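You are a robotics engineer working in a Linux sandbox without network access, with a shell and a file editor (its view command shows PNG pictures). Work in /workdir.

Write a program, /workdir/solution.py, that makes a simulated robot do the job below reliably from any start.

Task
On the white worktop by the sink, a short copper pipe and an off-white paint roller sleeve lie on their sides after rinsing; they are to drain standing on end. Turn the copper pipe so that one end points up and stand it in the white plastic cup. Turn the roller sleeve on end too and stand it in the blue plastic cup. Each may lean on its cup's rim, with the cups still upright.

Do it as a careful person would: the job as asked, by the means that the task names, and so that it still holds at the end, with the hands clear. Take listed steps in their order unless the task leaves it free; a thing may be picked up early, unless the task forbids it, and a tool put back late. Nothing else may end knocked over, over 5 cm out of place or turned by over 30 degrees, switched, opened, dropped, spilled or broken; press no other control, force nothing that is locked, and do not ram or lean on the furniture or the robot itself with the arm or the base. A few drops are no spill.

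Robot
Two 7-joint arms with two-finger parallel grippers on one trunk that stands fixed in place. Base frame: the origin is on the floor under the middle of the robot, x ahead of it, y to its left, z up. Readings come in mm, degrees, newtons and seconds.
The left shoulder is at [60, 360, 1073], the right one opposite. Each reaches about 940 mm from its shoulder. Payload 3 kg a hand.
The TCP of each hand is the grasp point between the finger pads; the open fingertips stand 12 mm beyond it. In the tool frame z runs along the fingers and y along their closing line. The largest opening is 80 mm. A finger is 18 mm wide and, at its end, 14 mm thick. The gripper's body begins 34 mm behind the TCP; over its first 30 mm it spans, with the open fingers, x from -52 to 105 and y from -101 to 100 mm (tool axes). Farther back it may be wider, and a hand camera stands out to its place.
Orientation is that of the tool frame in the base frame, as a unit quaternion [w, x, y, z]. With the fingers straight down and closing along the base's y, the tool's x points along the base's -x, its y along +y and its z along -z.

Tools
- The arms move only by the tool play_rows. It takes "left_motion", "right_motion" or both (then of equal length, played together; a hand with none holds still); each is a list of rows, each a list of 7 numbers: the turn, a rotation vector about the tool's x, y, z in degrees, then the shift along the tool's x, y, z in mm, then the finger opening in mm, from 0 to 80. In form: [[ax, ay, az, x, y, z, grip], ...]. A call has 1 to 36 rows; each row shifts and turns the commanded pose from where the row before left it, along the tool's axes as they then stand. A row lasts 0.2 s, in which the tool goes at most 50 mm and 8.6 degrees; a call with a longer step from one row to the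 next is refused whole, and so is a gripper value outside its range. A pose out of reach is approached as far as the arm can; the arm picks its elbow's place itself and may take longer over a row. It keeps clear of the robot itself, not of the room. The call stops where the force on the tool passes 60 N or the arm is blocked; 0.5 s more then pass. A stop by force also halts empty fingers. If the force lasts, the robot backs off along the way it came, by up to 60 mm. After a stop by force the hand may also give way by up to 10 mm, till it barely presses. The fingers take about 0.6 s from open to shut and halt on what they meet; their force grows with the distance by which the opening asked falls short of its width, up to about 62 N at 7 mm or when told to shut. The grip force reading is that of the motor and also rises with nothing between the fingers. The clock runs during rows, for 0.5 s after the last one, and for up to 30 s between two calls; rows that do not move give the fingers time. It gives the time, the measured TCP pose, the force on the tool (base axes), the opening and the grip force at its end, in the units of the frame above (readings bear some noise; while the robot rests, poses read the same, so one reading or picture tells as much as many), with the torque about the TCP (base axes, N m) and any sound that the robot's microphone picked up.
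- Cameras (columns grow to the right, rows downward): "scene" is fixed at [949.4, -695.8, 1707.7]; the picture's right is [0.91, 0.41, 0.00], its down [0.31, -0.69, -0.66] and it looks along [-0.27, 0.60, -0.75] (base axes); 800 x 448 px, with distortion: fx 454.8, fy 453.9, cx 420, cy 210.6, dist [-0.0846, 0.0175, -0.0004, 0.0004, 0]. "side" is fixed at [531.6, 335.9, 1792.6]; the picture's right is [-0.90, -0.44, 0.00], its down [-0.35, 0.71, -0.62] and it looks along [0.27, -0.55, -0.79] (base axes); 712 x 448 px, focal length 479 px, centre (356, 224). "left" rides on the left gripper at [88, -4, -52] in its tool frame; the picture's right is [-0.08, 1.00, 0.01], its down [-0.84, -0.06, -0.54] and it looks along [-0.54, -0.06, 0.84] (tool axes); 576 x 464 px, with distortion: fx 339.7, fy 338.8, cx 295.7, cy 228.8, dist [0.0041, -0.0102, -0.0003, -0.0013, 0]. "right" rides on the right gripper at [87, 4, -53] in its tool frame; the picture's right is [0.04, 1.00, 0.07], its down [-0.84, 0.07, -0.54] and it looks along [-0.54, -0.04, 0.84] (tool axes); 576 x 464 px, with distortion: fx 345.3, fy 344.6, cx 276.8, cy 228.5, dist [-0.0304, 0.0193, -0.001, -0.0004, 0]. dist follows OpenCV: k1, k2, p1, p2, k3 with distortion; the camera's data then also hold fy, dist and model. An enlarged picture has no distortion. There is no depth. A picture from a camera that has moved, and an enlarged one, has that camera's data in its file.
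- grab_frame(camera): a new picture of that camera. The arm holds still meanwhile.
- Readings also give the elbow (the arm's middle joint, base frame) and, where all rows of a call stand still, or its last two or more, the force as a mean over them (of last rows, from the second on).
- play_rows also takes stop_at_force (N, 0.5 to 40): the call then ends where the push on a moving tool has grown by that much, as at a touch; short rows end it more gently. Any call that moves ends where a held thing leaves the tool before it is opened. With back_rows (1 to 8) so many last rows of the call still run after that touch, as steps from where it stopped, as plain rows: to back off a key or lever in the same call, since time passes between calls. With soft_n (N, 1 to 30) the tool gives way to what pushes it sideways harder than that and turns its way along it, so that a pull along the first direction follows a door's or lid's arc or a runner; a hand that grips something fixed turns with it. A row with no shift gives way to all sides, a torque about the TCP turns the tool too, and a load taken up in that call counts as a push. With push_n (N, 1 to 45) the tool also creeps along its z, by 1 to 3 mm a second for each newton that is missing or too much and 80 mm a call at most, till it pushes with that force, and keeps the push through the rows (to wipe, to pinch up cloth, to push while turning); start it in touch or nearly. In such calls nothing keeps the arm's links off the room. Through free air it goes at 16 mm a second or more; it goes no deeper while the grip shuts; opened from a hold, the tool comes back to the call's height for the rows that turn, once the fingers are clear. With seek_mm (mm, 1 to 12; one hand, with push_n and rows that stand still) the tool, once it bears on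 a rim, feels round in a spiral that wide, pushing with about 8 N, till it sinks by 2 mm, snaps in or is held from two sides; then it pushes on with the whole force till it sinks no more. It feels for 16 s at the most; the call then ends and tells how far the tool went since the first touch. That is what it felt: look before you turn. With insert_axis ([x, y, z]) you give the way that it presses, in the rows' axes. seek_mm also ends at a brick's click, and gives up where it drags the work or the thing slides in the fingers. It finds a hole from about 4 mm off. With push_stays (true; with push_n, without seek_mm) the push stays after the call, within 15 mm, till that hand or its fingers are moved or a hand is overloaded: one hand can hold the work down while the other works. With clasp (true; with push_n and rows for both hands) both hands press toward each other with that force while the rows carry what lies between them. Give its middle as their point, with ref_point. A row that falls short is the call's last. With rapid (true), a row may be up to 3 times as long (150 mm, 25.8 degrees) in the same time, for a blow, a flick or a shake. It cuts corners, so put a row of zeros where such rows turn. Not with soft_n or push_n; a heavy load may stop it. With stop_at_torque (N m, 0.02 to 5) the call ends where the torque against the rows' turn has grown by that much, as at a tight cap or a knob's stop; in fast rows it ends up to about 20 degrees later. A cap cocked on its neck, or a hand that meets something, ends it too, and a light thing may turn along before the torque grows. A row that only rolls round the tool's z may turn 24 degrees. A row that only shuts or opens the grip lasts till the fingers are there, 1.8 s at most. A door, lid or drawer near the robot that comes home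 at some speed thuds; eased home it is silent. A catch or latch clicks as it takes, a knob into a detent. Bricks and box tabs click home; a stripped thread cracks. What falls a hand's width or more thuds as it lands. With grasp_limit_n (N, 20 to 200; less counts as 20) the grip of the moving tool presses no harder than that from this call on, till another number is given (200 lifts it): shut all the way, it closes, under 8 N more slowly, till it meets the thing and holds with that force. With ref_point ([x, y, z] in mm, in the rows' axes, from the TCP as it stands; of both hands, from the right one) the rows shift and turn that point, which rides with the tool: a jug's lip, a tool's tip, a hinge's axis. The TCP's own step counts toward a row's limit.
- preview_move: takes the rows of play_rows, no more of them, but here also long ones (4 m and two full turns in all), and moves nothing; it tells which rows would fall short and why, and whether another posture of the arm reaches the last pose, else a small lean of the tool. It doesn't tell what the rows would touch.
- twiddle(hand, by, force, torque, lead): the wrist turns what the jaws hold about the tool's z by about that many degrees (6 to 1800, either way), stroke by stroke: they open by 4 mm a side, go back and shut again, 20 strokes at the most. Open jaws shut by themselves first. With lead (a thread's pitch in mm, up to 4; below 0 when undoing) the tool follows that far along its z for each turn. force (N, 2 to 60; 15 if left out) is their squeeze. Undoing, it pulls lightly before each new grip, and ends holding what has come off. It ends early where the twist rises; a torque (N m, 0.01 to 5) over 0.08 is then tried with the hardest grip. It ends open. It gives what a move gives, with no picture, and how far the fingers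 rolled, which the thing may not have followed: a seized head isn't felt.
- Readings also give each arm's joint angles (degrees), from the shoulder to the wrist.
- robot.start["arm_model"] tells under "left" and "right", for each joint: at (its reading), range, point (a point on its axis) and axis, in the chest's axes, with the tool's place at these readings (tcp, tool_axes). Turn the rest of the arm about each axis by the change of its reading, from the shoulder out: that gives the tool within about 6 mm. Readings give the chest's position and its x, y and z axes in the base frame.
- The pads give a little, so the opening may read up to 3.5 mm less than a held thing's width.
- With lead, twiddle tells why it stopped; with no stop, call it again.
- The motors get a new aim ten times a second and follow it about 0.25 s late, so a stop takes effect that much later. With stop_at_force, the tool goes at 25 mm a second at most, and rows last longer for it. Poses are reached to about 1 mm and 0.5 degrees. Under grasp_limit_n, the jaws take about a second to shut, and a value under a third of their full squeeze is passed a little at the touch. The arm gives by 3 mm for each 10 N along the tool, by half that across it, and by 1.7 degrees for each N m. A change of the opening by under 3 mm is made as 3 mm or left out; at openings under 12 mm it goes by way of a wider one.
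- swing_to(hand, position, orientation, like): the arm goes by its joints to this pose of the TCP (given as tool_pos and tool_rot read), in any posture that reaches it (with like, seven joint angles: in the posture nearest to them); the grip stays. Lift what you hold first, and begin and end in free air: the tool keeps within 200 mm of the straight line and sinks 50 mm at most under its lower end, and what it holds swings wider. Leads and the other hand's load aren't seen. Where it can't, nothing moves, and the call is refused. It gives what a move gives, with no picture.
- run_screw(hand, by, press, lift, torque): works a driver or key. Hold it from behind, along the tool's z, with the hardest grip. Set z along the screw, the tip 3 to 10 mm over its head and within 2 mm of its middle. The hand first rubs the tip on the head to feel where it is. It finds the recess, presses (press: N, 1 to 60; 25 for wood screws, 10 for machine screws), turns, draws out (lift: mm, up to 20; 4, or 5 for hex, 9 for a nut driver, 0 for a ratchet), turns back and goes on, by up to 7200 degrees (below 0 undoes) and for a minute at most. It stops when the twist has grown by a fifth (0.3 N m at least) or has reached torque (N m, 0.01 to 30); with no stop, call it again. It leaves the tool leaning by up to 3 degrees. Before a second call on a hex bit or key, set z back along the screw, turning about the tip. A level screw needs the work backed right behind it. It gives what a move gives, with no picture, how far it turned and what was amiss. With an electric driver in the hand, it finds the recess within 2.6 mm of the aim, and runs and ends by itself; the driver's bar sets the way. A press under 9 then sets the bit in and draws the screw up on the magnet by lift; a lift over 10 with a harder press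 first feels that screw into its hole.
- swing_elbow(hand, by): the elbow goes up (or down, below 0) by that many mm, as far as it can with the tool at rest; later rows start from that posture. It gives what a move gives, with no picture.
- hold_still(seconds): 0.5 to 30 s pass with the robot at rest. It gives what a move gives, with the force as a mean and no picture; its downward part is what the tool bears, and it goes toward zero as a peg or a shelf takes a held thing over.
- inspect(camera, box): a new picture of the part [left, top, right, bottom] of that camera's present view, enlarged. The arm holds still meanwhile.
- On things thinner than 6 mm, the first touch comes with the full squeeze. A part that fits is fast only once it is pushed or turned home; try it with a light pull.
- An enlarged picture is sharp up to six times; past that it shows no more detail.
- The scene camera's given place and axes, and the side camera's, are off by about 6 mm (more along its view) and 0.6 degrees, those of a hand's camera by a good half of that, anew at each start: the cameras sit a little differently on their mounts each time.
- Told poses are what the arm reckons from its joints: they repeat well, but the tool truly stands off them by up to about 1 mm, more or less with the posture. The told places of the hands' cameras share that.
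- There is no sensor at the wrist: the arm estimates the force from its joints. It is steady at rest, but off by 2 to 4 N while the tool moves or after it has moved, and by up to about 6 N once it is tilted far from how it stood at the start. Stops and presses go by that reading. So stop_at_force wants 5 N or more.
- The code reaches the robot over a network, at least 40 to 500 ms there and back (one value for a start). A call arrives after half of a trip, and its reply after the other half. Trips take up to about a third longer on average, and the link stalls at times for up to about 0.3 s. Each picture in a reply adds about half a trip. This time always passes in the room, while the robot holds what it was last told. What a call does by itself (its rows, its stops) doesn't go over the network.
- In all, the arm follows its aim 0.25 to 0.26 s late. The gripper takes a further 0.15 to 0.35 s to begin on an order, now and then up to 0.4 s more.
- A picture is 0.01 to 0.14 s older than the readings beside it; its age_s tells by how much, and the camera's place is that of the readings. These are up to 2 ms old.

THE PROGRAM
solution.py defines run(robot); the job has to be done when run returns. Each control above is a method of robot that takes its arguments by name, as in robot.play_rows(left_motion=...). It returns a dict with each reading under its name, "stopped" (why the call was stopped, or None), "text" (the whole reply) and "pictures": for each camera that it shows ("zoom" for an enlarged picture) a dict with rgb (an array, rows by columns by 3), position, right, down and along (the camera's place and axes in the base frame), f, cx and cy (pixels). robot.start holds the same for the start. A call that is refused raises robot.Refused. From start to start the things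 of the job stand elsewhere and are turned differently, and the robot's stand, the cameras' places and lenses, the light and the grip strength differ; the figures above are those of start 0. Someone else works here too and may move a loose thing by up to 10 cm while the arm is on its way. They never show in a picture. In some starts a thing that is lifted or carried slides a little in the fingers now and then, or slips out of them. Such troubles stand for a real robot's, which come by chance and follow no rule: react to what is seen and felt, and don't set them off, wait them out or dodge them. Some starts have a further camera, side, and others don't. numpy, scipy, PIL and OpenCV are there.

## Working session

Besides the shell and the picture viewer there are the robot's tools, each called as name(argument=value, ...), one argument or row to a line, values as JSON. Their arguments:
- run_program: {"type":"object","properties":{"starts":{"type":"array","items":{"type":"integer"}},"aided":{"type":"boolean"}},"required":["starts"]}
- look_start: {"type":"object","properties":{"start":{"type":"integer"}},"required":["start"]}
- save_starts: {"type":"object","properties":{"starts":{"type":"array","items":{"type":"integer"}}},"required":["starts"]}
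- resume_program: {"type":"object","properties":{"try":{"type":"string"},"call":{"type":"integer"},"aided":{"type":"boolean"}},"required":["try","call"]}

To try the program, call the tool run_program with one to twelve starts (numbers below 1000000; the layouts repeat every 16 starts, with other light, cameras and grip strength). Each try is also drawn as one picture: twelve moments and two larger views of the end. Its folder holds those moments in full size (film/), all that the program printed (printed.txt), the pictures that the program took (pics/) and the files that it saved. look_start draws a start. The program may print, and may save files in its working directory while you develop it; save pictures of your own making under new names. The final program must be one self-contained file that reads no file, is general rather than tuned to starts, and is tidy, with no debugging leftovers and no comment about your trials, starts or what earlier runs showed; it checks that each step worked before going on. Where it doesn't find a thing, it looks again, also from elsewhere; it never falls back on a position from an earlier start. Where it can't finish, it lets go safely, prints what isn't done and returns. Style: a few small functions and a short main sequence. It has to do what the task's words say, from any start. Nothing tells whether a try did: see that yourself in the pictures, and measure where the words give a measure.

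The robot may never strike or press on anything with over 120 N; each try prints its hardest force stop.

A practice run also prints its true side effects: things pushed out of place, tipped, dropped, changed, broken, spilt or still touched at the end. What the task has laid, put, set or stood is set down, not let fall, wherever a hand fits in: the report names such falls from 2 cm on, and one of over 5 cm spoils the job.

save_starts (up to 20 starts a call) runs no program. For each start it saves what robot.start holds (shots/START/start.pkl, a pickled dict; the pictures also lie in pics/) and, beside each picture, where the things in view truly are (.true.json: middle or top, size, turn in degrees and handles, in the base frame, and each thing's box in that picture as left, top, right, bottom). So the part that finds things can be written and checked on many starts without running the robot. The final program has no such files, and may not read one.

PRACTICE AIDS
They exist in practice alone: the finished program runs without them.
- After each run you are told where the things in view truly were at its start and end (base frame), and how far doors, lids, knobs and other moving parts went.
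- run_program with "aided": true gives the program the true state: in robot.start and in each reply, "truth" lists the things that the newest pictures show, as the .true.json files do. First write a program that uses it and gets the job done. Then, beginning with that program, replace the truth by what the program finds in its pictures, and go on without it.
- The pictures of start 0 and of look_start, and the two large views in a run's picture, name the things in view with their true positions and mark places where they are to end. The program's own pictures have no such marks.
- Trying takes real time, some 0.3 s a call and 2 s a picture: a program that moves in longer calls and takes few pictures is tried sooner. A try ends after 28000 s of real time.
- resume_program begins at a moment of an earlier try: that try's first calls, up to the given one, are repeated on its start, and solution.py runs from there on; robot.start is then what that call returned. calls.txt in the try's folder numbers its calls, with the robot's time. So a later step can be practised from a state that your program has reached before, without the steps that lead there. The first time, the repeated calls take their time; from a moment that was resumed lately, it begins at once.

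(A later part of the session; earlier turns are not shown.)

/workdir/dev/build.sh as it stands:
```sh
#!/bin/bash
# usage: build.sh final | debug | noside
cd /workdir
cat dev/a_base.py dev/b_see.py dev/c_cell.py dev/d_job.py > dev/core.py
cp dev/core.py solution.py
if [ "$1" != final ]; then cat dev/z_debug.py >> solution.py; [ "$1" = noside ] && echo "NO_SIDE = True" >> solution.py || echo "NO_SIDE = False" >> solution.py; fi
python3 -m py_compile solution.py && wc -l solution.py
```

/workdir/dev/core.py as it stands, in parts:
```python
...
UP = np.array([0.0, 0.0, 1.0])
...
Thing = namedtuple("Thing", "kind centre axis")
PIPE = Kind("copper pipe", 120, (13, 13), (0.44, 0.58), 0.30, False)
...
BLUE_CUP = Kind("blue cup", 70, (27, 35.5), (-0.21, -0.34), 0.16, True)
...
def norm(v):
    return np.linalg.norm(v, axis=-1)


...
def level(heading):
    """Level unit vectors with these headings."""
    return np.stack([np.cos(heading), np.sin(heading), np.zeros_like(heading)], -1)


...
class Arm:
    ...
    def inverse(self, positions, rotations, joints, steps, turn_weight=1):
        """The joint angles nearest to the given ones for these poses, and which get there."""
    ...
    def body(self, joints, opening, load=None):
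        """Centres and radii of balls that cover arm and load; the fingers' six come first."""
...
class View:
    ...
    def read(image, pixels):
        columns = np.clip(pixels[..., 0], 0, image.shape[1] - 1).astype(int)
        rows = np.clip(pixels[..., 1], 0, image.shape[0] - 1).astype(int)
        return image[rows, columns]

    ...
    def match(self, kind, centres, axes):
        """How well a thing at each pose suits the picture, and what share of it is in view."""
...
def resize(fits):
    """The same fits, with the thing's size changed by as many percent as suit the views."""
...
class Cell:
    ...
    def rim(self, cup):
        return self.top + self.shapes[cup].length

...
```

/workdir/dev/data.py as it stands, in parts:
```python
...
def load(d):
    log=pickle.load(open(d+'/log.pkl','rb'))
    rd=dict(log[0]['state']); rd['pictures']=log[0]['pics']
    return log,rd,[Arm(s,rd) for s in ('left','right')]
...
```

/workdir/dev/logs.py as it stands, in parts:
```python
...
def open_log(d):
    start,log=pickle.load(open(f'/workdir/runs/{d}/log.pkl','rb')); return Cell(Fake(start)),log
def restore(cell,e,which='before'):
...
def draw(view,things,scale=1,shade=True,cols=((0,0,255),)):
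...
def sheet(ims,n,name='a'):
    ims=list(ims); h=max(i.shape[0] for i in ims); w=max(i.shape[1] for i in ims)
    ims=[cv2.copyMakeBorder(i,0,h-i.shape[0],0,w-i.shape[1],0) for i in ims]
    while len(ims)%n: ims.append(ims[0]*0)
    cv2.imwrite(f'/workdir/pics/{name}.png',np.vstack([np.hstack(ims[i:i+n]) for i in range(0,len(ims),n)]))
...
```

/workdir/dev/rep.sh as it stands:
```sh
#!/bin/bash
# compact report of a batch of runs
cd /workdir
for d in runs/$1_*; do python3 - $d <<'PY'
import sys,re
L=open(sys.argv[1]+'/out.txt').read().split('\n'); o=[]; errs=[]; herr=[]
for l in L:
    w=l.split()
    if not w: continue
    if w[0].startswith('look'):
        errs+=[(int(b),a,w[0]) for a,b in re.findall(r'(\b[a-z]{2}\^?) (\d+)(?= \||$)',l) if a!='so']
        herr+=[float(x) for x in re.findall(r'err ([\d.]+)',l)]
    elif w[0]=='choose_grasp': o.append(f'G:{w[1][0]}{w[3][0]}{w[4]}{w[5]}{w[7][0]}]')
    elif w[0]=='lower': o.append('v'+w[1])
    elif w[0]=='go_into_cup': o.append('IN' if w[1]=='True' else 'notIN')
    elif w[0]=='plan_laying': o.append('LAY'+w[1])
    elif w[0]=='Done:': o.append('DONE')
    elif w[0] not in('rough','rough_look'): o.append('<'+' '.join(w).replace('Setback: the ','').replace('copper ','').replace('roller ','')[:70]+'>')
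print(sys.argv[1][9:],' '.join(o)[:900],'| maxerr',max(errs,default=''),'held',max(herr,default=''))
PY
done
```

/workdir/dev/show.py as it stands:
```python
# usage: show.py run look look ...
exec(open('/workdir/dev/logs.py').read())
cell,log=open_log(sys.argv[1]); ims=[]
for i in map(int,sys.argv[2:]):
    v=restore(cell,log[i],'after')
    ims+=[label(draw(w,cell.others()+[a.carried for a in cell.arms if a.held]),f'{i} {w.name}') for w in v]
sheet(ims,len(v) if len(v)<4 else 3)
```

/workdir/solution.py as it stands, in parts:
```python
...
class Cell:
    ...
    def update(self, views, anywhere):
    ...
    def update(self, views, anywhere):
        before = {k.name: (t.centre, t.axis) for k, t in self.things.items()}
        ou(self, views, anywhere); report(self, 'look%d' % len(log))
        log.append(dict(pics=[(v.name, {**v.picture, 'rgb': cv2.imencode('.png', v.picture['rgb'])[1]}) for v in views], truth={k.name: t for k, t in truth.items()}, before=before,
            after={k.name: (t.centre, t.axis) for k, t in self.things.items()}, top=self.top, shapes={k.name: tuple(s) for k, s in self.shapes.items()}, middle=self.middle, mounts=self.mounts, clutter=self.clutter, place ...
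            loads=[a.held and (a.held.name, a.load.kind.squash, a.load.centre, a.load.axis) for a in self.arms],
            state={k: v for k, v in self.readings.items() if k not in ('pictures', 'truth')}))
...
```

run_program(
  starts=[261205,0,3,10,12,13],
  aided=true,
)

```text
start 261205: the program ran to its end; ended at 426 s after 250 calls; force stops 0; side effects: none; picture: runs/030_start261205/film.png
truly, at the start (base frame, mm): copper ferrule pipe middle [790.0, -242.0, 931.0], turned 116.0 degrees; white mixing cup middle [859.0, -61.0, 954.0], turned 179.0 degrees; mini roller sleeve middle [673.0, 5.0, 934.0], turned -4.0 degrees; blue mixing cup middle [900.0, 31.0, 954.0], turned -98.0 degrees
truly, at the end (base frame, mm): copper ferrule pipe middle [859.0, -60.0, 982.0], turned -178.0 degrees; white mixing cup middle [859.0, -61.0, 954.0], turned 179.0 degrees; mini roller sleeve middle [899.0, 32.0, 972.0], turned -110.0 degrees; blue mixing cup middle [900.0, 31.0, 954.0], turned -98.0 degrees; measuring jug middle [620.0, 572.0, 923.0], turned -56.0 degrees; copper hide glue kettle middle [642.0, 420.0, 899.0], turned 107.0 degrees; green nest box roof middle [248.0, -854.0, 1125.0], turned to -0.0 degrees (shut 0.0, open 100.0)
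truly, parts that move: green nest box roof turns from 0 (shut) to 100 (open) degrees: -0 at the start, -0 to -0 on the way, -0 at the end; brush sink cupboard door turns from 0 (shut) to 94 (open) degrees: 0 at the start, 0 to 0 on the way, 0 at the end; hide glue heater switch turns from 0 (shut) to 90 (open) degrees: 0 at the start, 0 to 0 on the way, 0 at the end

start 0: the program ran to its end; ended at 442 s after 216 calls; force stops 0; side effects: none; picture: runs/030_start0/film.png
truly, at the start (base frame, mm): copper ferrule pipe middle [774.0, -121.0, 926.0], turned -96.0 degrees; white mixing cup middle [975.0, -325.0, 948.0], turned -171.0 degrees; mini roller sleeve middle [677.0, 48.0, 928.0], turned -26.0 degrees; blue mixing cup middle [883.0, 19.0, 948.0], turned -109.0 degrees; open soap paste tin middle [796.0, 136.0, 928.0], turned 148.0 degrees
truly, at the end (base frame, mm): copper ferrule pipe middle [975.0, -325.0, 977.0], turned -171.0 degrees; white mixing cup middle [976.0, -325.0, 948.0], turned -171.0 degrees; mini roller sleeve middle [884.0, 20.0, 967.0], turned -127.0 degrees; blue mixing cup middle [883.0, 19.0, 948.0], turned -109.0 degrees; red toy tipper lorry rear axle middle [330.0, -844.0, 1292.0], turned to -0.0 degrees (shut 0.0, open 360.0); red toy tipper lorry tipping bed middle [311.0, -843.0, 1313.0], turned to -0.0 degrees (shut 0.0, open 50.0); copper hide glue kettle middle [657.0, 462.0, 893.0], turned 104.0 degrees; red toy tipper lorry middle [283.0, -841.0, 1316.0], turned 176.0 degrees; green nest box middle [303.0, -837.0, 1033.0], turned 175.0 degrees; measuring jug middle [705.0, 642.0, 917.0], turned -111.0 degrees
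truly, parts that move: red toy tipper lorry rear axle turns from 0 (shut) to 360 (open) degrees: -0 at the start, -0 to -0 on the way, -0 at the end; red toy tipper lorry tipping bed turns from 0 (shut) to 50 (open) degrees: -0 at the start, -0 to -0 on the way, -0 at the end; brush sink cupboard door turns from 0 (shut) to 94 (open) degrees: 0 at the start, 0 to 0 on the way, 0 at the end; green nest box roof turns from 0 (shut) to 100 (open) degrees: -0 at the start, -0 to -0 on the way, -0 at the end; tap spout turns from 0 (shut) to 60 (open) degrees: 0 at the start, 0 to 0 on the way, 0 at the end; tap lever turns from 0 (shut) to 40 (open) degrees: -0 at the start, -0 to -0 on the way, -0 at the end; hide glue heater switch turns from 0 (shut) to 90 (open) degrees: 0 at the start, 0 to 0 on the way, 0 at the end

start 3: the program ran to its end; ended at 282 s after 166 calls; force stops 0; side effects: none; picture: runs/030_start3/film.png
truly, at the start (base frame, mm): copper ferrule pipe middle [388.0, -600.0, 914.0], turned 178.0 degrees; white mixing cup middle [569.0, -877.0, 936.0], turned -172.0 degrees; mini roller sleeve middle [648.0, -374.0, 917.0], turned 51.0 degrees; blue mixing cup middle [476.0, -695.0, 936.0], turned -109.0 degrees
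truly, at the end (base frame, mm): copper ferrule pipe middle [572.0, -878.0, 965.0], turned -162.0 degrees; white mixing cup middle [570.0, -877.0, 936.0], turned -172.0 degrees; mini roller sleeve middle [478.0, -696.0, 955.0], turned -125.0 degrees; blue mixing cup middle [477.0, -696.0, 936.0], turned -109.0 degrees
truly, parts that move: brush sink cupboard door turns from 0 (shut) to 94 (open) degrees: 0 at the start, 0 to 0 on the way, 0 at the end; tap spout turns from 0 (shut) to 60 (open) degrees: 0 at the start, 0 to 0 on the way, 0 at the end; tap lever turns from 0 (shut) to 40 (open) degrees: -0 at the start, -0 to -0 on the way, -0 at the end; hide glue heater switch turns from 0 (shut) to 90 (open) degrees: 0 at the start, 0 to 0 on the way, 0 at the end

start 10: the program ran to its end; ended at 329 s after 180 calls; force stops 0; side effects: none; picture: runs/030_start10/film.png
truly, at the start (base frame, mm): copper ferrule pipe middle [758.0, -160.0, 928.0], turned 128.0 degrees; white mixing cup middle [923.0, -167.0, 950.0], turned 49.0 degrees; mini roller sleeve middle [676.0, 116.0, 930.0], turned -115.0 degrees; blue mixing cup middle [701.0, 6.0, 950.0], turned 177.0 degrees; open soap paste tin middle [745.0, 267.0, 930.0], turned 170.0 degrees
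truly, at the end (base frame, mm): copper ferrule pipe middle [922.0, -166.0, 979.0], turned 116.0 degrees; white mixing cup middle [923.0, -167.0, 950.0], turned 49.0 degrees; mini roller sleeve middle [702.0, 7.0, 969.0], turned -41.0 degrees; blue mixing cup middle [701.0, 5.0, 950.0], turned 177.0 degrees; copper hide glue kettle middle [587.0, 547.0, 895.0], turned 115.0 degrees; green nest box middle [394.0, -787.0, 1035.0], turned -178.0 degrees; measuring jug middle [634.0, 676.0, 919.0], turned -72.0 degrees; hide glue heater switch middle [699.0, 543.0, 893.0], turned to 0.0 degrees (shut 0.0, open 90.0); red nest box middle [214.0, -799.0, 1035.0], turned -179.0 degrees
truly, parts that move: hide glue heater switch turns from 0 (shut) to 90 (open) degrees: 0 at the start, 0 to 0 on the way, 0 at the end; tap spout turns from 0 (shut) to 60 (open) degrees: 0 at the start, 0 to 0 on the way, 0 at the end

start 12: the program ran to its end; ended at 331 s after 195 calls; force stops 0; side effects: none; picture: runs/030_start12/film.png
truly, at the start (base frame, mm): copper ferrule pipe middle [714.0, -113.0, 930.0], turned 31.0 degrees; white mixing cup middle [912.0, -185.0, 953.0], turned -2.0 degrees; mini roller sleeve middle [738.0, 88.0, 933.0], turned -85.0 degrees; blue mixing cup middle [883.0, -33.0, 953.0], turned -33.0 degrees; open soap paste tin middle [810.0, 245.0, 932.0], turned -179.0 degrees
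truly, at the end (base frame, mm): copper ferrule pipe middle [912.0, -185.0, 981.0], turned 27.0 degrees; white mixing cup middle [912.0, -185.0, 953.0], turned -2.0 degrees; mini roller sleeve middle [882.0, -34.0, 971.0], turned -66.0 degrees; blue mixing cup middle [883.0, -34.0, 953.0], turned -33.0 degrees; green nest box roof middle [417.0, -801.0, 1124.0], turned to -0.0 degrees (shut 0.0, open 100.0); red toy tipper lorry rear axle middle [445.0, -802.0, 1297.0], turned to -0.0 degrees (shut 0.0, open 360.0); red toy tipper lorry tipping bed middle [426.0, -803.0, 1317.0], turned to -0.0 degrees (shut 0.0, open 50.0); red toy tipper lorry middle [397.0, -804.0, 1320.0], turned -178.0 degrees; green nest box middle [417.0, -798.0, 1037.0], turned -179.0 degrees; red nest box roof middle [238.0, -809.0, 1124.0], turned to -0.0 degrees (shut 0.0, open 100.0); copper hide glue kettle middle [630.0, 513.0, 898.0], turned 115.0 degrees; measuring jug middle [616.0, 683.0, 922.0], turned -108.0 degrees; red nest box middle [238.0, -806.0, 1037.0], turned 180.0 degrees; blue toy tipper lorry middle [197.0, -813.0, 1320.0], turned -177.0 degrees; blue toy tipper lorry front axle middle [149.0, -816.0, 1297.0], turned to -0.0 degrees (shut 0.0, open 360.0)
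truly, parts that move: green nest box roof turns from 0 (shut) to 100 (open) degrees: -0 at the start, -0 to -0 on the way, -0 at the end; red toy tipper lorry tipping bed turns from 0 (shut) to 50 (open) degrees: -0 at the start, -0 to -0 on the way, -0 at the end; red nest box roof turns from 0 (shut) to 100 (open) degrees: -0 at the start, -0 to -0 on the way, -0 at the end; blue toy tipper lorry front axle turns from 0 (shut) to 360 (open) degrees: -0 at the start, -0 to -0 on the way, -0 at the end; blue toy tipper lorry tipping bed turns from 0 (shut) to 50 (open) degrees: -0 at the start, -0 to -0 on the way, -0 at the end; brush sink cupboard door turns from 0 (shut) to 94 (open) degrees: 0 at the start, 0 to 0 on the way, 0 at the end; tap spout turns from 0 (shut) to 60 (open) degrees: 0 at the start, 0 to 0 on the way, 0 at the end; red toy tipper lorry rear axle turns from 0 (shut) to 360 (open) degrees: -0 at the start, -0 to -0 on the way, -0 at the end

start 13: the program ran to its end; ended at 347 s after 171 calls; force stops 0; side effects: none; picture: runs/030_start13/film.png
truly, at the start (base frame, mm): copper ferrule pipe middle [600.0, -164.0, 926.0], turned -179.0 degrees; white mixing cup middle [965.0, -352.0, 948.0], turned -30.0 degrees; mini roller sleeve middle [640.0, 31.0, 929.0], turned 12.0 degrees; blue mixing cup middle [798.0, -67.0, 948.0], turned -9.0 degrees; open soap paste tin middle [823.0, 116.0, 928.0], turned -129.0 degrees; copper hide glue kettle middle [599.0, 434.0, 893.0], turned 103.0 degrees
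truly, at the end (base frame, mm): copper ferrule pipe middle [965.0, -351.0, 977.0], turned -27.0 degrees; white mixing cup middle [965.0, -352.0, 948.0], turned -30.0 degrees; mini roller sleeve middle [798.0, -67.0, 967.0], turned -151.0 degrees; blue mixing cup middle [799.0, -67.0, 948.0], turned -9.0 degrees; copper hide glue kettle middle [599.0, 434.0, 893.0], turned 103.0 degrees; measuring jug middle [664.0, 540.0, 917.0], turned -119.0 degrees; hide glue heater switch middle [720.0, 430.0, 891.0], turned to 0.0 degrees (shut 0.0, open 90.0)
truly, parts that move: hide glue heater switch turns from 0 (shut) to 90 (open) degrees: 0 at the start, 0 to 0 on the way, 0 at the end; brush sink cupboard door turns from 0 (shut) to 94 (open) degrees: 0 at the start, 0 to 0 on the way, 0 at the end; tap spout turns from 0 (shut) to 60 (open) degrees: 0 at the start, 0 to 0 on the way, 0 at the end; tap lever turns from 0 (shut) to 40 (open) degrees: -0 at the start, -0 to -0 on the way, -0 at the end
```

```bash
cd /workdir && sed -i 's/{w\[5\]}{w\[7\]\[0\]}\]/{w[5]}{w[6]}{w[7]}{w[8][0]})/' dev/rep.sh && bash dev/rep.sh 030; grep -v rough runs/030_start261205/out.txt | cut -c1-130 | head -52
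```

```text
start0 G:cr20(45,60.0,20,F) v-3.1 LAY44 v2.2 G:cr27(40,25,0,T) v-1.7 <pipe slipped out of the fingers> G:cr27(35,25,0,T) v-2.0 v-1.0 IN G:rl29(15,17,20,F) v-2.3 LAY55 v0.8 G:rl28(40,13,0,T) v-2.0 v-0.5 IN DONE DONE <cpu 165> | maxerr (7, 'co^', 'look14') held 2.8
start10 G:cr29(-15,17,20,F) v-2.5 LAY52 v-0.3 G:cr26(40,25,0,T) v-2.4 v-0.5 IN G:rl29(30,50.0,-20,F) v-1.8 LAY41 v15.1 G:rr25(40,13,0,T) v-2.3 v-0.1 IN DONE DONE <cpu 153> | maxerr (3, 'co^', 'look21') held 1.8
start12 G:cl18(45,60.0,-20,F) v-5.7 LAY43 v0.9 G:cr27(40,25,0,T) <pipe has moved> G:cr27(40,25,0,T) v-1.9 v1.2 IN G:rr18(45,17,-20,F) v-2.2 LAY46 v-0.3 G:rr28(40,13,0,T) v-2.3 v1.1 IN DONE DONE <cpu 157> | maxerr (8, 'co', 'look5') held 2.0
start13 G:cr22(45,60.0,20,F) v-3.9 LAY47 v0.1 G:cr28(40,25,0,T) v-2.0 v-0.6 IN G:rl30(-15,17,-20,F) v-1.6 LAY55 v0.3 G:rl28(40,13,0,T) v-2.3 v0.6 IN DONE DONE <cpu 152> | maxerr (4, 'co^', 'look10') held 2.8
start261205 G:cr23(30,25,0,T) v-3.5 <pipe slipped out of the fingers> G:cr25(35,25,0,T) v-2.2 <pipe slipped out of the fingers> G:cl26(40,25,0,T) v-1.8 <pipe slipped out of the fingers> G:cl27(40,13,0,T) v-2.0 v-1.5 IN G:rl17(45,13,0,T) v-2.1 LAY23 v5.2 G:rl29(40,13,0,T) v-2.0 notIN v-0.9 IN DONE DONE <cpu 186> | maxerr (4, 'co^', 'look30') held 2.8
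start3 G:cr23(-15,17,-20,F) v-4.6 LAY46 v-1.2 G:cr25(40,25,0,T) v-2.0 v1.4 IN G:rr30(0,50.0,-20,F) v-2.0 LAY51 v0.6 G:rr24(40,13,0,T) v-2.1 v1.3 IN DONE DONE <cpu 124> | maxerr (3, 'ro^', 'look22') held 10.4
  choose_grasp copper pipe right 23 (30, 25, 0, True) [ 21.  33.  -3.  79. -31.  67. -86.] (3s)
   look0 80.3 bl 1 | so 0 | wh 1 | co 1 | ro 0
   look1 83.9 bl 1 | so 0 | wh 2 | co 1 | ro 0
  lower -3.5 top 2.4 (0s)
Setback: the copper pipe slipped out of the fingers
   look2 100.2 bl 1 | so 1 | wh 1 | ro 1
   look3 113.4 bl 1 | so 1 | wh 2 | ro 1 | co 1
  choose_grasp copper pipe right 25 (35, 25, 0, True) [ 28.  19.  -4. 103. -41.  47. -94.] (3s)
   look4 125.5 bl 1 | so 0 | wh 1 | ro 1 | co 1
   look5 129.1 bl 1 | so 1 | wh 1 | ro 1 | co 1
  lower -2.2 top 0.9 (0s)
Setback: the copper pipe slipped out of the fingers
   look6 145.1 bl 1 | so 0 | wh 1 | ro 1
   look7 164.1 bl 1 | so 1 | wh 2 | ro 1 | co 1
  choose_grasp copper pipe left 26 (40, 25, 0, True) [  21.   39.   20.   83.  -28.   21. -160.] (3s)
   look8 184.4 bl 1 | so 0 | wh 0 | ro 0 | co 1
   look9 188.0 bl 1 | so 1 | wh 1 | ro 1 | co 2
  lower -1.8 top 0.7 (0s)
Setback: the copper pipe slipped out of the fingers
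   look10 204.6 bl 1 | so 0 | wh 0 | ro 0
   look11 221.6 bl 1 | so 0 | wh 2 | ro 1 | co 1
  choose_grasp copper pipe left 27 (40, 13, 0, True) [  25.   35.   16.   88.  -28.   19. -157.] (3s)
   look12 242.2 bl 1 | so 1 | wh 0 | ro 1 | co 1
   look13 245.6 bl 1 | so 0 | wh 1 | ro 1 | co 1
  lower -2.0 top 0.9 (0s)
   look14 260.6 bl 1 | so 0 | wh 1 | ro 1 | held (34,34) 40deg sq1.03 err 1.9 tilt 0/180
   look15 269.5 bl 1 | so 1 | wh 1 | ro 0 | held (34,34) 40deg sq1.03 err 2.0 tilt 90/90
   look16 274.4 bl 1 | so 1 | wh 1 | ro 0 | held (34,34) 40deg sq1.03 err 1.1 tilt 90/90
   look17 279.9 bl 1 | so 0 | wh 1 | ro 0 | held (34,34) 40deg sq1.03 err 1.2 tilt 90/90
  lower -1.5 top 0.9 (0s)
  go_into_cup True score 29 [26. 49.  3. 55. -4. 26.  2.] (5s)
   look18 291.0 bl 1 | so 0 | wh 2 | ro 0 | co^ 3
  choose_grasp roller sleeve left 17 (45, 13, 0, True) [  3.  15.  30. 116. -73.  27. -93.] (2s)
   look19 301.1 bl 1 | so 1 | wh 1 | ro 1 | co^ 3
   look20 305.3 bl 1 | so 0 | wh 1 | ro 2 | co^ 3
  lower -2.1 top 0.9 (0s)
   look21 319.0 bl 1 | so 1 | wh 0 | co^ 3 | held (23,31) 52deg sq0.62 err 2.8 tilt 7/4
  plan_laying 23 [664.5 -19.6 935.7] (2s)
  lower 5.2 top 0.9 (0s)
   look22 339.6 bl 1 | so 2 | wh 1 | co^ 3 | ro 1
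  choose_grasp roller sleeve left 29 (40, 13, 0, True) [  32.   18.   -0.  113.   -6.   12. -173.] (3s)
   look23 346.6 bl 1 | so 3 | wh 0 | co^ 3 | ro 0
   look24 350.9 bl 1 | so 0 | wh 1 | co^ 3 | ro 1
  lower -2.0 top 0.9 (0s)
   look25 366.5 bl 1 | so 3 | wh 1 | co^ 3 | held (26,26) 39deg sq0.62 err 1.5 tilt 2/3
   look26 374.5 bl 1 | so 1 | wh 2 | co^ 3 | held (26,26) 41deg sq0.62 err 1.8 tilt 88/91
  go_into_cup False score 7 [ 10.  59.  19.  38.  23.  47. -54.] (2s)
   look27 379.9 bl 1 | so 0 | wh 2 | co^ 3 | held (25,26) 39deg sq0.62 err 1.3 tilt 88/89
   look28 385.3 bl 1 | so 0 | wh 1 | co^ 2 | held (25,26) 39deg sq0.62 err 1.8 tilt 90/91
   look29 390.8 bl 1 | so 0 | wh 2 | co^ 3 | held (25,26) 39deg sq0.62 err 2.3 tilt 90/91
  lower -0.9 top 0.9 (0s)
  go_into_cup True score 8 [ 12.  51.  15.  55.  -3.  27. -11.] (5s)
```

```bash
cd /workdir && grep -B6 -A4 "lower 15.1" runs/030_start10/out.txt | cut -c1-150; grep "err 10" runs/030_start3/out.txt; sed -n 118,140p runs/030_start10/calls.txt | cut -c1-40 | tr '\n' ';'; N=$(grep -A1 "lower 15.1" runs/030_start10/out.txt | tail -1 | sed 's/ *look\([0-9]*\).*/\1/'); python3 dev/show.py 030_start10 $((N-1)) $N; python3 -c "
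import cv2; im=cv2.imread('/workdir/pics/a.png'); cv2.imwrite('/workdir/pics/a.png',cv2.resize(im,None,fx=1500/im.shape[1],fy=1500/im.shape[1]))"
```

```text
  choose_grasp roller sleeve left 29 (30, 50.0, -20, False) [ 5. 33. 13. 78. 19. 86. 57.] (1s)
   look11 196.8 bl 1 | so 4 | wh 1 | ro 2 | co^ 3
   look12 201.1 bl 1 | so 4 | wh 1 | ro 1 | co^ 3
  lower -1.8 top 0.0 (0s)
   look13 215.9 bl 1 | so 4 | wh 1 | co^ 3 | held (-1,5) 32deg sq0.68 err 1.1 tilt 2/0
  plan_laying 41 [ 737.4 -163.7  932.2] (2s)
  lower 15.1 top 0.2 (0s)
   look14 239.1 bl 1 | so 4 | wh 1 | co^ 3 | ro 1
  choose_grasp roller sleeve right 25 (40, 13, 0, True) [  10.   13.    5.  119.  -48.   14. -122.] (2s)
   look15 255.0 bl 1 | so 4 | wh 1 | co^ 3 | ro 1
   look16 259.3 bl 1 | so 4 | wh 1 | co^ 3 | ro 0
   look2 91.0 bl 1 | so 3 | wh 1 | ro 1 | held (39,-17) -24deg sq1.04 err 10.4 tilt 9/0
118 235.6 s play_rows;119 237.2 s play_rows;120 239.1 s play_rows;121 239.2 s grab_frame;122 239.5 s grab_frame;123 239.8 s grab_frame;124 247.0 s swing_to;125 249.5 s swing_to;126 251.9 s swing_to;127 254.2 s swing_to;128 255.0 s play_rows;129 255.2 s grab_frame;130 255.4 s grab_frame;131 255.7 s grab_frame;132 259.3 s play_rows;133 259.5 s grab_frame;134 259.7 s grab_frame;135 260.0 s grab_frame;136 264.6 s play_rows;137 268.4 s play_rows;138 269.9 s play_rows;139 270.8 s play_rows;140 272.4 s play_rows;
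```

View /workdir/pics/a.png

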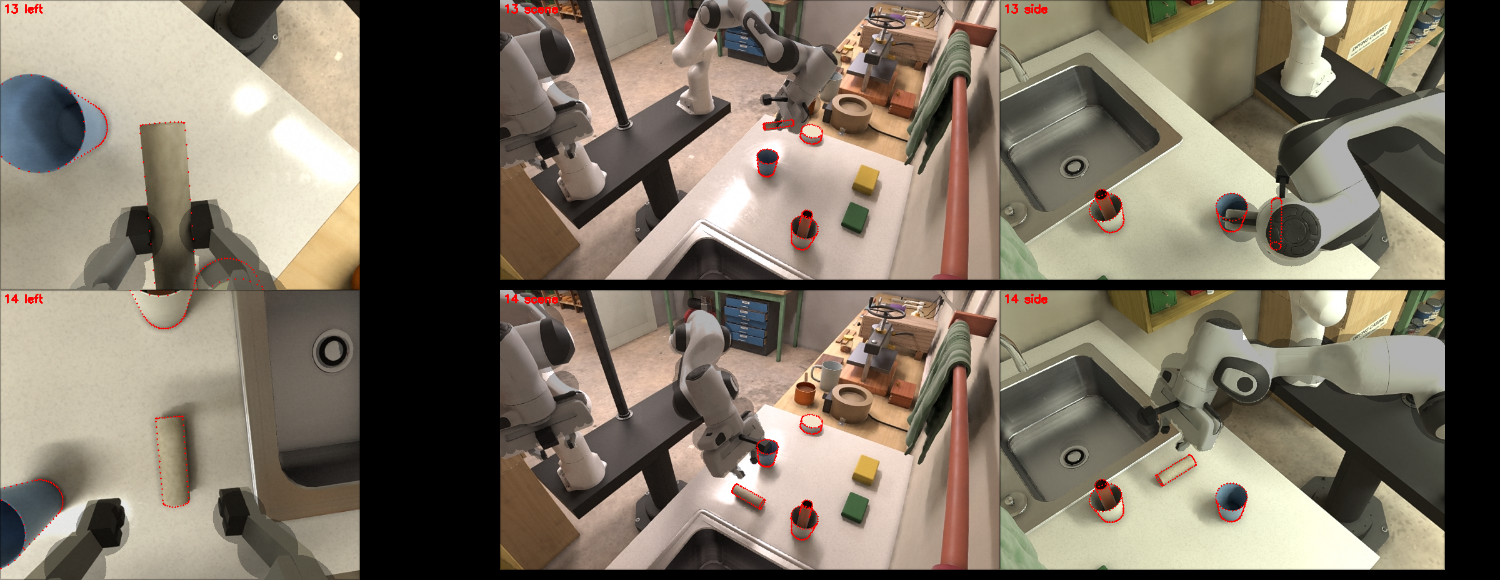

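```bash
cd /workdir && sed -n 108,121p runs/030_start10/calls.txt | tr '\n' ';'; echo; ls runs/030_start10/film | tr '\n' ' '; cat > /tmp/q.py <<'E'
exec(open('/workdir/dev/logs.py').read())
cell,log=open_log('030_start10'); restore(cell,log[14],'after'); arm=cell.arms[0]; P,R=arm.pose
print(P,np.degrees(arm.joints),[ (log[i]['truth']['blue cup']['centre'],log[i]['truth']['blue cup']['yaw']) for i in (13,14)])
for z in (947.3,932.2):
    q,ok=arm.inverse(np.array([[P[0],P[1],z]]),R[None],arm.joints,30); c,r=arm.body(q,21)
    cup=cell.things[BLUE_CUP]; a=np.linspace(0,6.28,60); rim=cup.centre+35*UP+35.5*level(a)
    g=norm(c[0][:,None]-rim)-r[:,None]; i,j=np.unravel_index(g.argmin(),g.shape)
    print(z,ok,np.degrees(q).round(),g.min().round(1),'ball',((c[0][i]-[P[0],P[1],z])@R).round(),r[i],'rim',((rim[j]-[P[0],P[1],z])@R).round())
print(log[13]['state']['left_force'],log[14]['state']['left_force'])
E
python3 /tmp/q.py
```

```text
108 215.9 s play_rows;109 216.0 s grab_frame;110 216.3 s grab_frame;111 216.6 s grab_frame;112 222.0 s swing_to;113 223.9 s swing_to;114 225.9 s swing_to;115 227.8 s swing_to;116 232.8 s play_rows;117 234.2 s play_rows;118 235.6 s play_rows;119 237.2 s play_rows;120 239.1 s play_rows;121 239.2 s grab_frame;
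00_0s.png 01_44s.png 02_87s.png 03_107s.png 04_133s.png 05_155s.png 06_171s.png 07_197s.png 08_228s.png 09_260s.png 10_289s.png 11_329s.png [ 736.7 -163.5 1060.7] [  36.7   52.2    9.    49.1  -32.1   57.7 -126.9] [([701.0, 6.0, 950.0], 177.0), ([701.0, 6.0, 950.0], 177.0)]
947.3 [ True] [[  37.   57.    7.   57.  -35.   46. -121.]] 30.0 ball [ -9. -91. -48.] 12.0 rim [  -9. -133.  -50.]
932.2 [ True] [[  37.   58.    6.   57.  -36.   45. -120.]] 29.9 ball [  0. -91. -61.] 12.0 rim [  -1. -133.  -63.]
[-1.7, -1.3, -0.8] [1.9, 0.4, -0.9]
```

```bash
cd /workdir && sed -n 14,34p runs/028_start261205/calls.txt | tr '\n' ';' && bash dev/build.sh debug && python3 - <<'E'
import pickle,numpy as np
st,_=pickle.load(open('/workdir/runs/030_start261205/log.pkl','rb'))
def plain(x): return {k:plain(v) for k,v in x.items()} if isinstance(x,dict) else (x.tolist() if isinstance(x,np.ndarray) else x)
open('/workdir/solution.py','a').write(f'''
_run2 = run
def run(robot):
    robot.start.setdefault('arm_model', {plain(st['arm_model'])!r})
    for name in {list(st['pictures'])!r}:
        r = robot.grab_frame(camera=name); pics = {{**robot.start['pictures'], **r['pictures']}}; robot.start.update(r); robot.start['pictures'] = pics
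    _run2(robot)
''')
E
```

```text
14 46.6 s grab_frame;15 46.8 s grab_frame;16 47.1 s grab_frame;17 79.1 s swing_to;18 80.4 s play_rows;19 80.5 s grab_frame;20 80.7 s grab_frame;21 80.9 s grab_frame;22 84.2 s play_rows;23 84.3 s grab_frame;24 84.5 s grab_frame;25 84.7 s grab_frame;26 88.6 s play_rows;27 88.7 s grab_frame;28 88.9 s grab_frame;29 89.1 s grab_frame;30 93.4 s grab_frame;31 93.6 s grab_frame;32 93.8 s grab_frame;33 98.7 s grab_frame;34 98.9 s grab_frame;1132 solution.py
```

resume_program(
  try="028_start261205",
  call=30,
  aided=true,
)

```text
start 261205: the program ran to its end; ended at 364 s after 157 calls; force stops 0; side effects: none; picture: runs/031_start261205/film.png
truly, at the start (base frame, mm): copper ferrule pipe middle [790.0, -242.0, 931.0], turned 116.0 degrees; white mixing cup middle [859.0, -61.0, 954.0], turned 179.0 degrees; mini roller sleeve middle [673.0, 5.0, 934.0], turned -4.0 degrees; blue mixing cup middle [900.0, 31.0, 954.0], turned -98.0 degrees
truly, at the end (base frame, mm): copper ferrule pipe middle [860.0, -60.0, 982.0], turned -12.0 degrees; white mixing cup middle [858.0, -60.0, 954.0], turned 179.0 degrees; mini roller sleeve middle [899.0, 30.0, 972.0], turned -129.0 degrees; blue mixing cup middle [899.0, 29.0, 954.0], turned -98.0 degrees; measuring jug middle [620.0, 572.0, 923.0], turned -56.0 degrees; copper hide glue kettle middle [642.0, 420.0, 899.0], turned 107.0 degrees; green nest box roof middle [248.0, -854.0, 1125.0], turned to -0.0 degrees (shut 0.0, open 100.0)
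truly, parts that move: green nest box roof turns from 0 (shut) to 100 (open) degrees: -0 at the start, -0 to -0 on the way, -0 at the end; brush sink cupboard door turns from 0 (shut) to 94 (open) degrees: 0 at the start, 0 to 0 on the way, 0 at the end; hide glue heater switch turns from 0 (shut) to 90 (open) degrees: 0 at the start, 0 to 0 on the way, 0 at the end
```

```bash
cd /workdir && bash dev/rep.sh 031; python3 -c "
import pickle; s,l=pickle.load(open('runs/031_start261205/log.pkl','rb')); print(l[0]['truth']['copper pipe']['centre'])"; bash dev/build.sh final && awk 'length>100' solution.py; cp solution.py dev/final_v3.py; python3 -m pyflakes solution.py 2>&1 | head; grep -c "truth\|pickle" solution.py
```

```text
start261205 <Setback: no hand can get at the pipe> G:cr15(-15,17,20,F) v-4.2 LAY-19 v0.7 G:cr25(40,25,0,T) v-2.3 v1.7 IN G:rl17(45,13,0,T) v-1.7 v-1.7 IN DONE DONE <cpu 115> | maxerr (4, 'ro^', 'look18') held 20.3
[840.0, -158.0, 931.0]
1058 solution.py
python3.13: No module named pyflakes
0
```

View /workdir/runs/031_start261205/film.png

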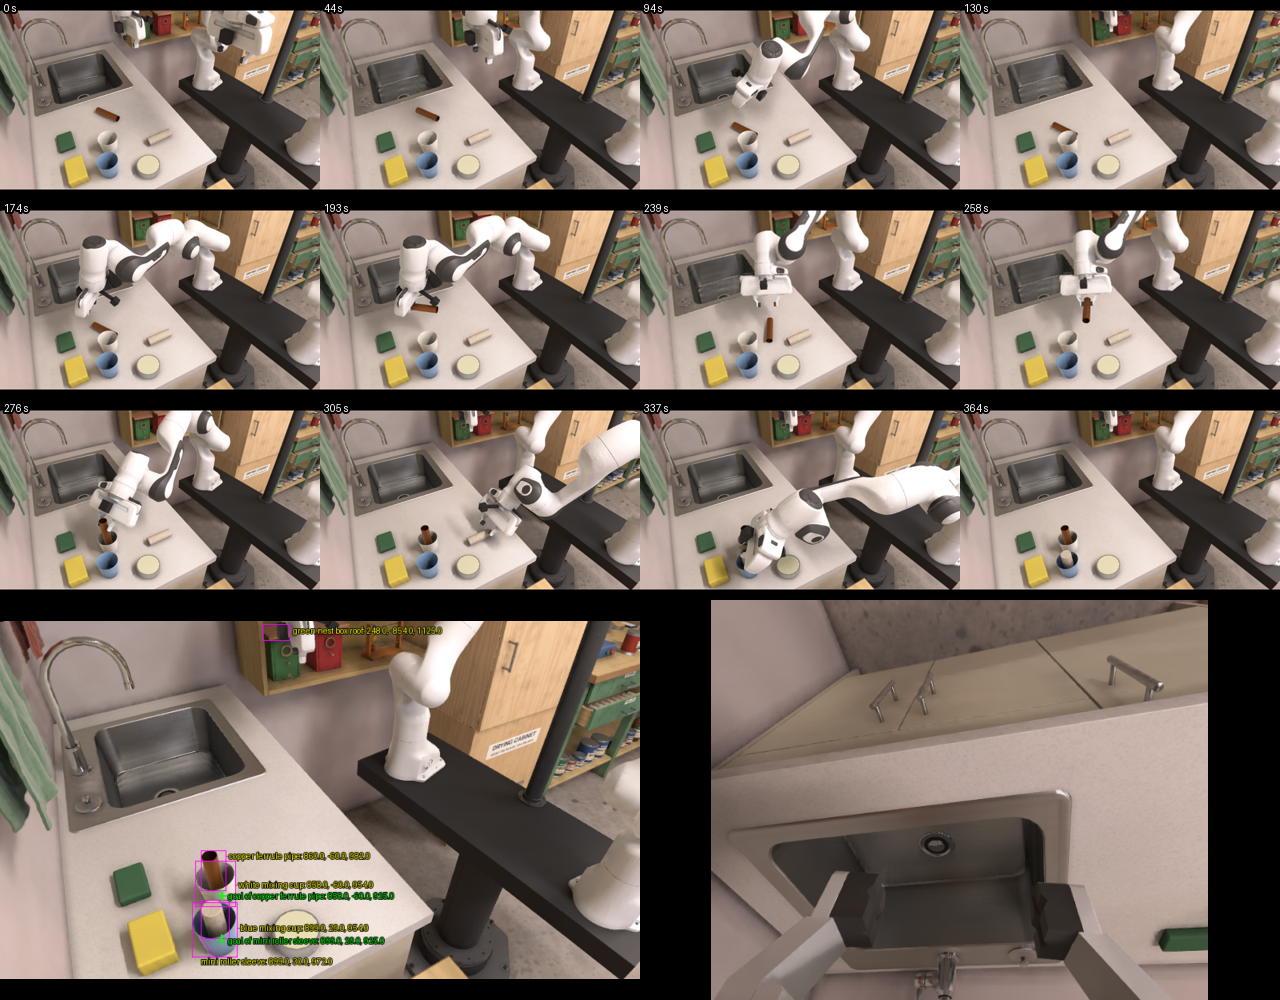

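```bash
cd /workdir && grep -v rough runs/031_start261205/out.txt | cut -c1-140 | head -11; cat > /tmp/q.py <<'E'
exec(open('/workdir/dev/logs.py').read())
ims=[]
for run in ('031_start261205','030_start3','030_start10'):
    cell,log=open_log(run); H=pickle.load(open(f'/workdir/runs/{run}/hands.pkl','rb'))
    for h in H[:2]:
        print(run,h['what'],'in',((h['rod'][2]-h['pose'][0])@h['pose'][1]).round(),'out',((h['out'][2]-h['pose'][0])@h['pose'][1]).round(),(h['out'][3]@h['pose'][1]),'true',((h['truth']['copper pipe']['centre']-h['pose'][0])@h['pose'][1]).round(1))
    h=H[1]; v=restore(cell,log[h['look']],'after'); k=cell.shapes[PIPE]._replace(squash=h['rod'][1]); a,b=Thing(k,*h['rod'][2:]),Thing(k,*h['out'][2:])
    print([v[0].match(k,t.centre[None],t.axis[None]) for t in (a,b)])
    ims.append(cv2.resize(draw(v[0],[b,a],cols=((0,0,255),(0,200,0))),(480,387)))
sheet(ims,3)
E
python3 /tmp/q.py
```

```text
Setback: no hand can get at the copper pipe
   look0 135.0 bl 1 | so 1 | wh 2 | co 2 | ro 2
  choose_grasp copper pipe right 15 (-15, 17, 20, False) [17. 61. -8. 30. -6. 81. 58.] (2s)
   look1 173.7 bl 1 | so 1 | wh 1 | co 1 | ro 1
   look2 177.5 bl 1 | so 1 | wh 1 | co 2 | ro 1
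  lower -4.2 top 3.1 (0s)
   look3 192.2 bl 1 | so 2 | wh 1 | ro 1 | held (60,-24) -22deg sq1.01 err 20.3 tilt 7/0
  plan_laying -19 [ 727.  -142.6  935.4] (2s)
  lower 0.7 top 0.9 (0s)
   look4 224.9 bl 1 | so 2 | wh 1 | ro 1 | co 1
  choose_grasp copper pipe right 25 (40, 25, 0, True) [  5.  20.  12. 106.  45.  33. 102.] (2s)
031_start261205 find_gripped in [42. -0. -9.] out [42.  0. -9.] [ 0.97 -0.02 -0.26] true [46.7 -1.2 -8.8]
031_start261205 find_in_hand in [42.  0. -9.] out [ 60.  -1. -24.] [ 0.93 -0.   -0.38] true [46.8 -1.  -9.5]
[(array([0.04]), array([0.38])), (array([0.08]), array([0.79]))]
030_start3 find_gripped in [42. -0. -9.] out [42. -1. -9.] [ 0.97  0.01 -0.26] true [42.9  0.6 -7.3]
030_start3 find_in_hand in [42. -1. -9.] out [ 39.  -1. -17.] [ 0.92  0.01 -0.4 ] true [41.6  0.4 -7.1]
[(array([0.11]), array([0.31])), (array([0.51]), array([0.22]))]
030_start10 find_gripped in [41.  0. -8.] out [41. -1. -8.] [ 0.97 -0.01 -0.26] true [40.5 -0.2 -7.9]
030_start10 find_in_hand in [41. -1. -8.] out [41. -1. -8.] [ 0.97 -0.01 -0.26] true [39.8 -0.6 -7.6]
[(array([0.53]), array([0.47])), (array([0.55]), array([0.47]))]
```

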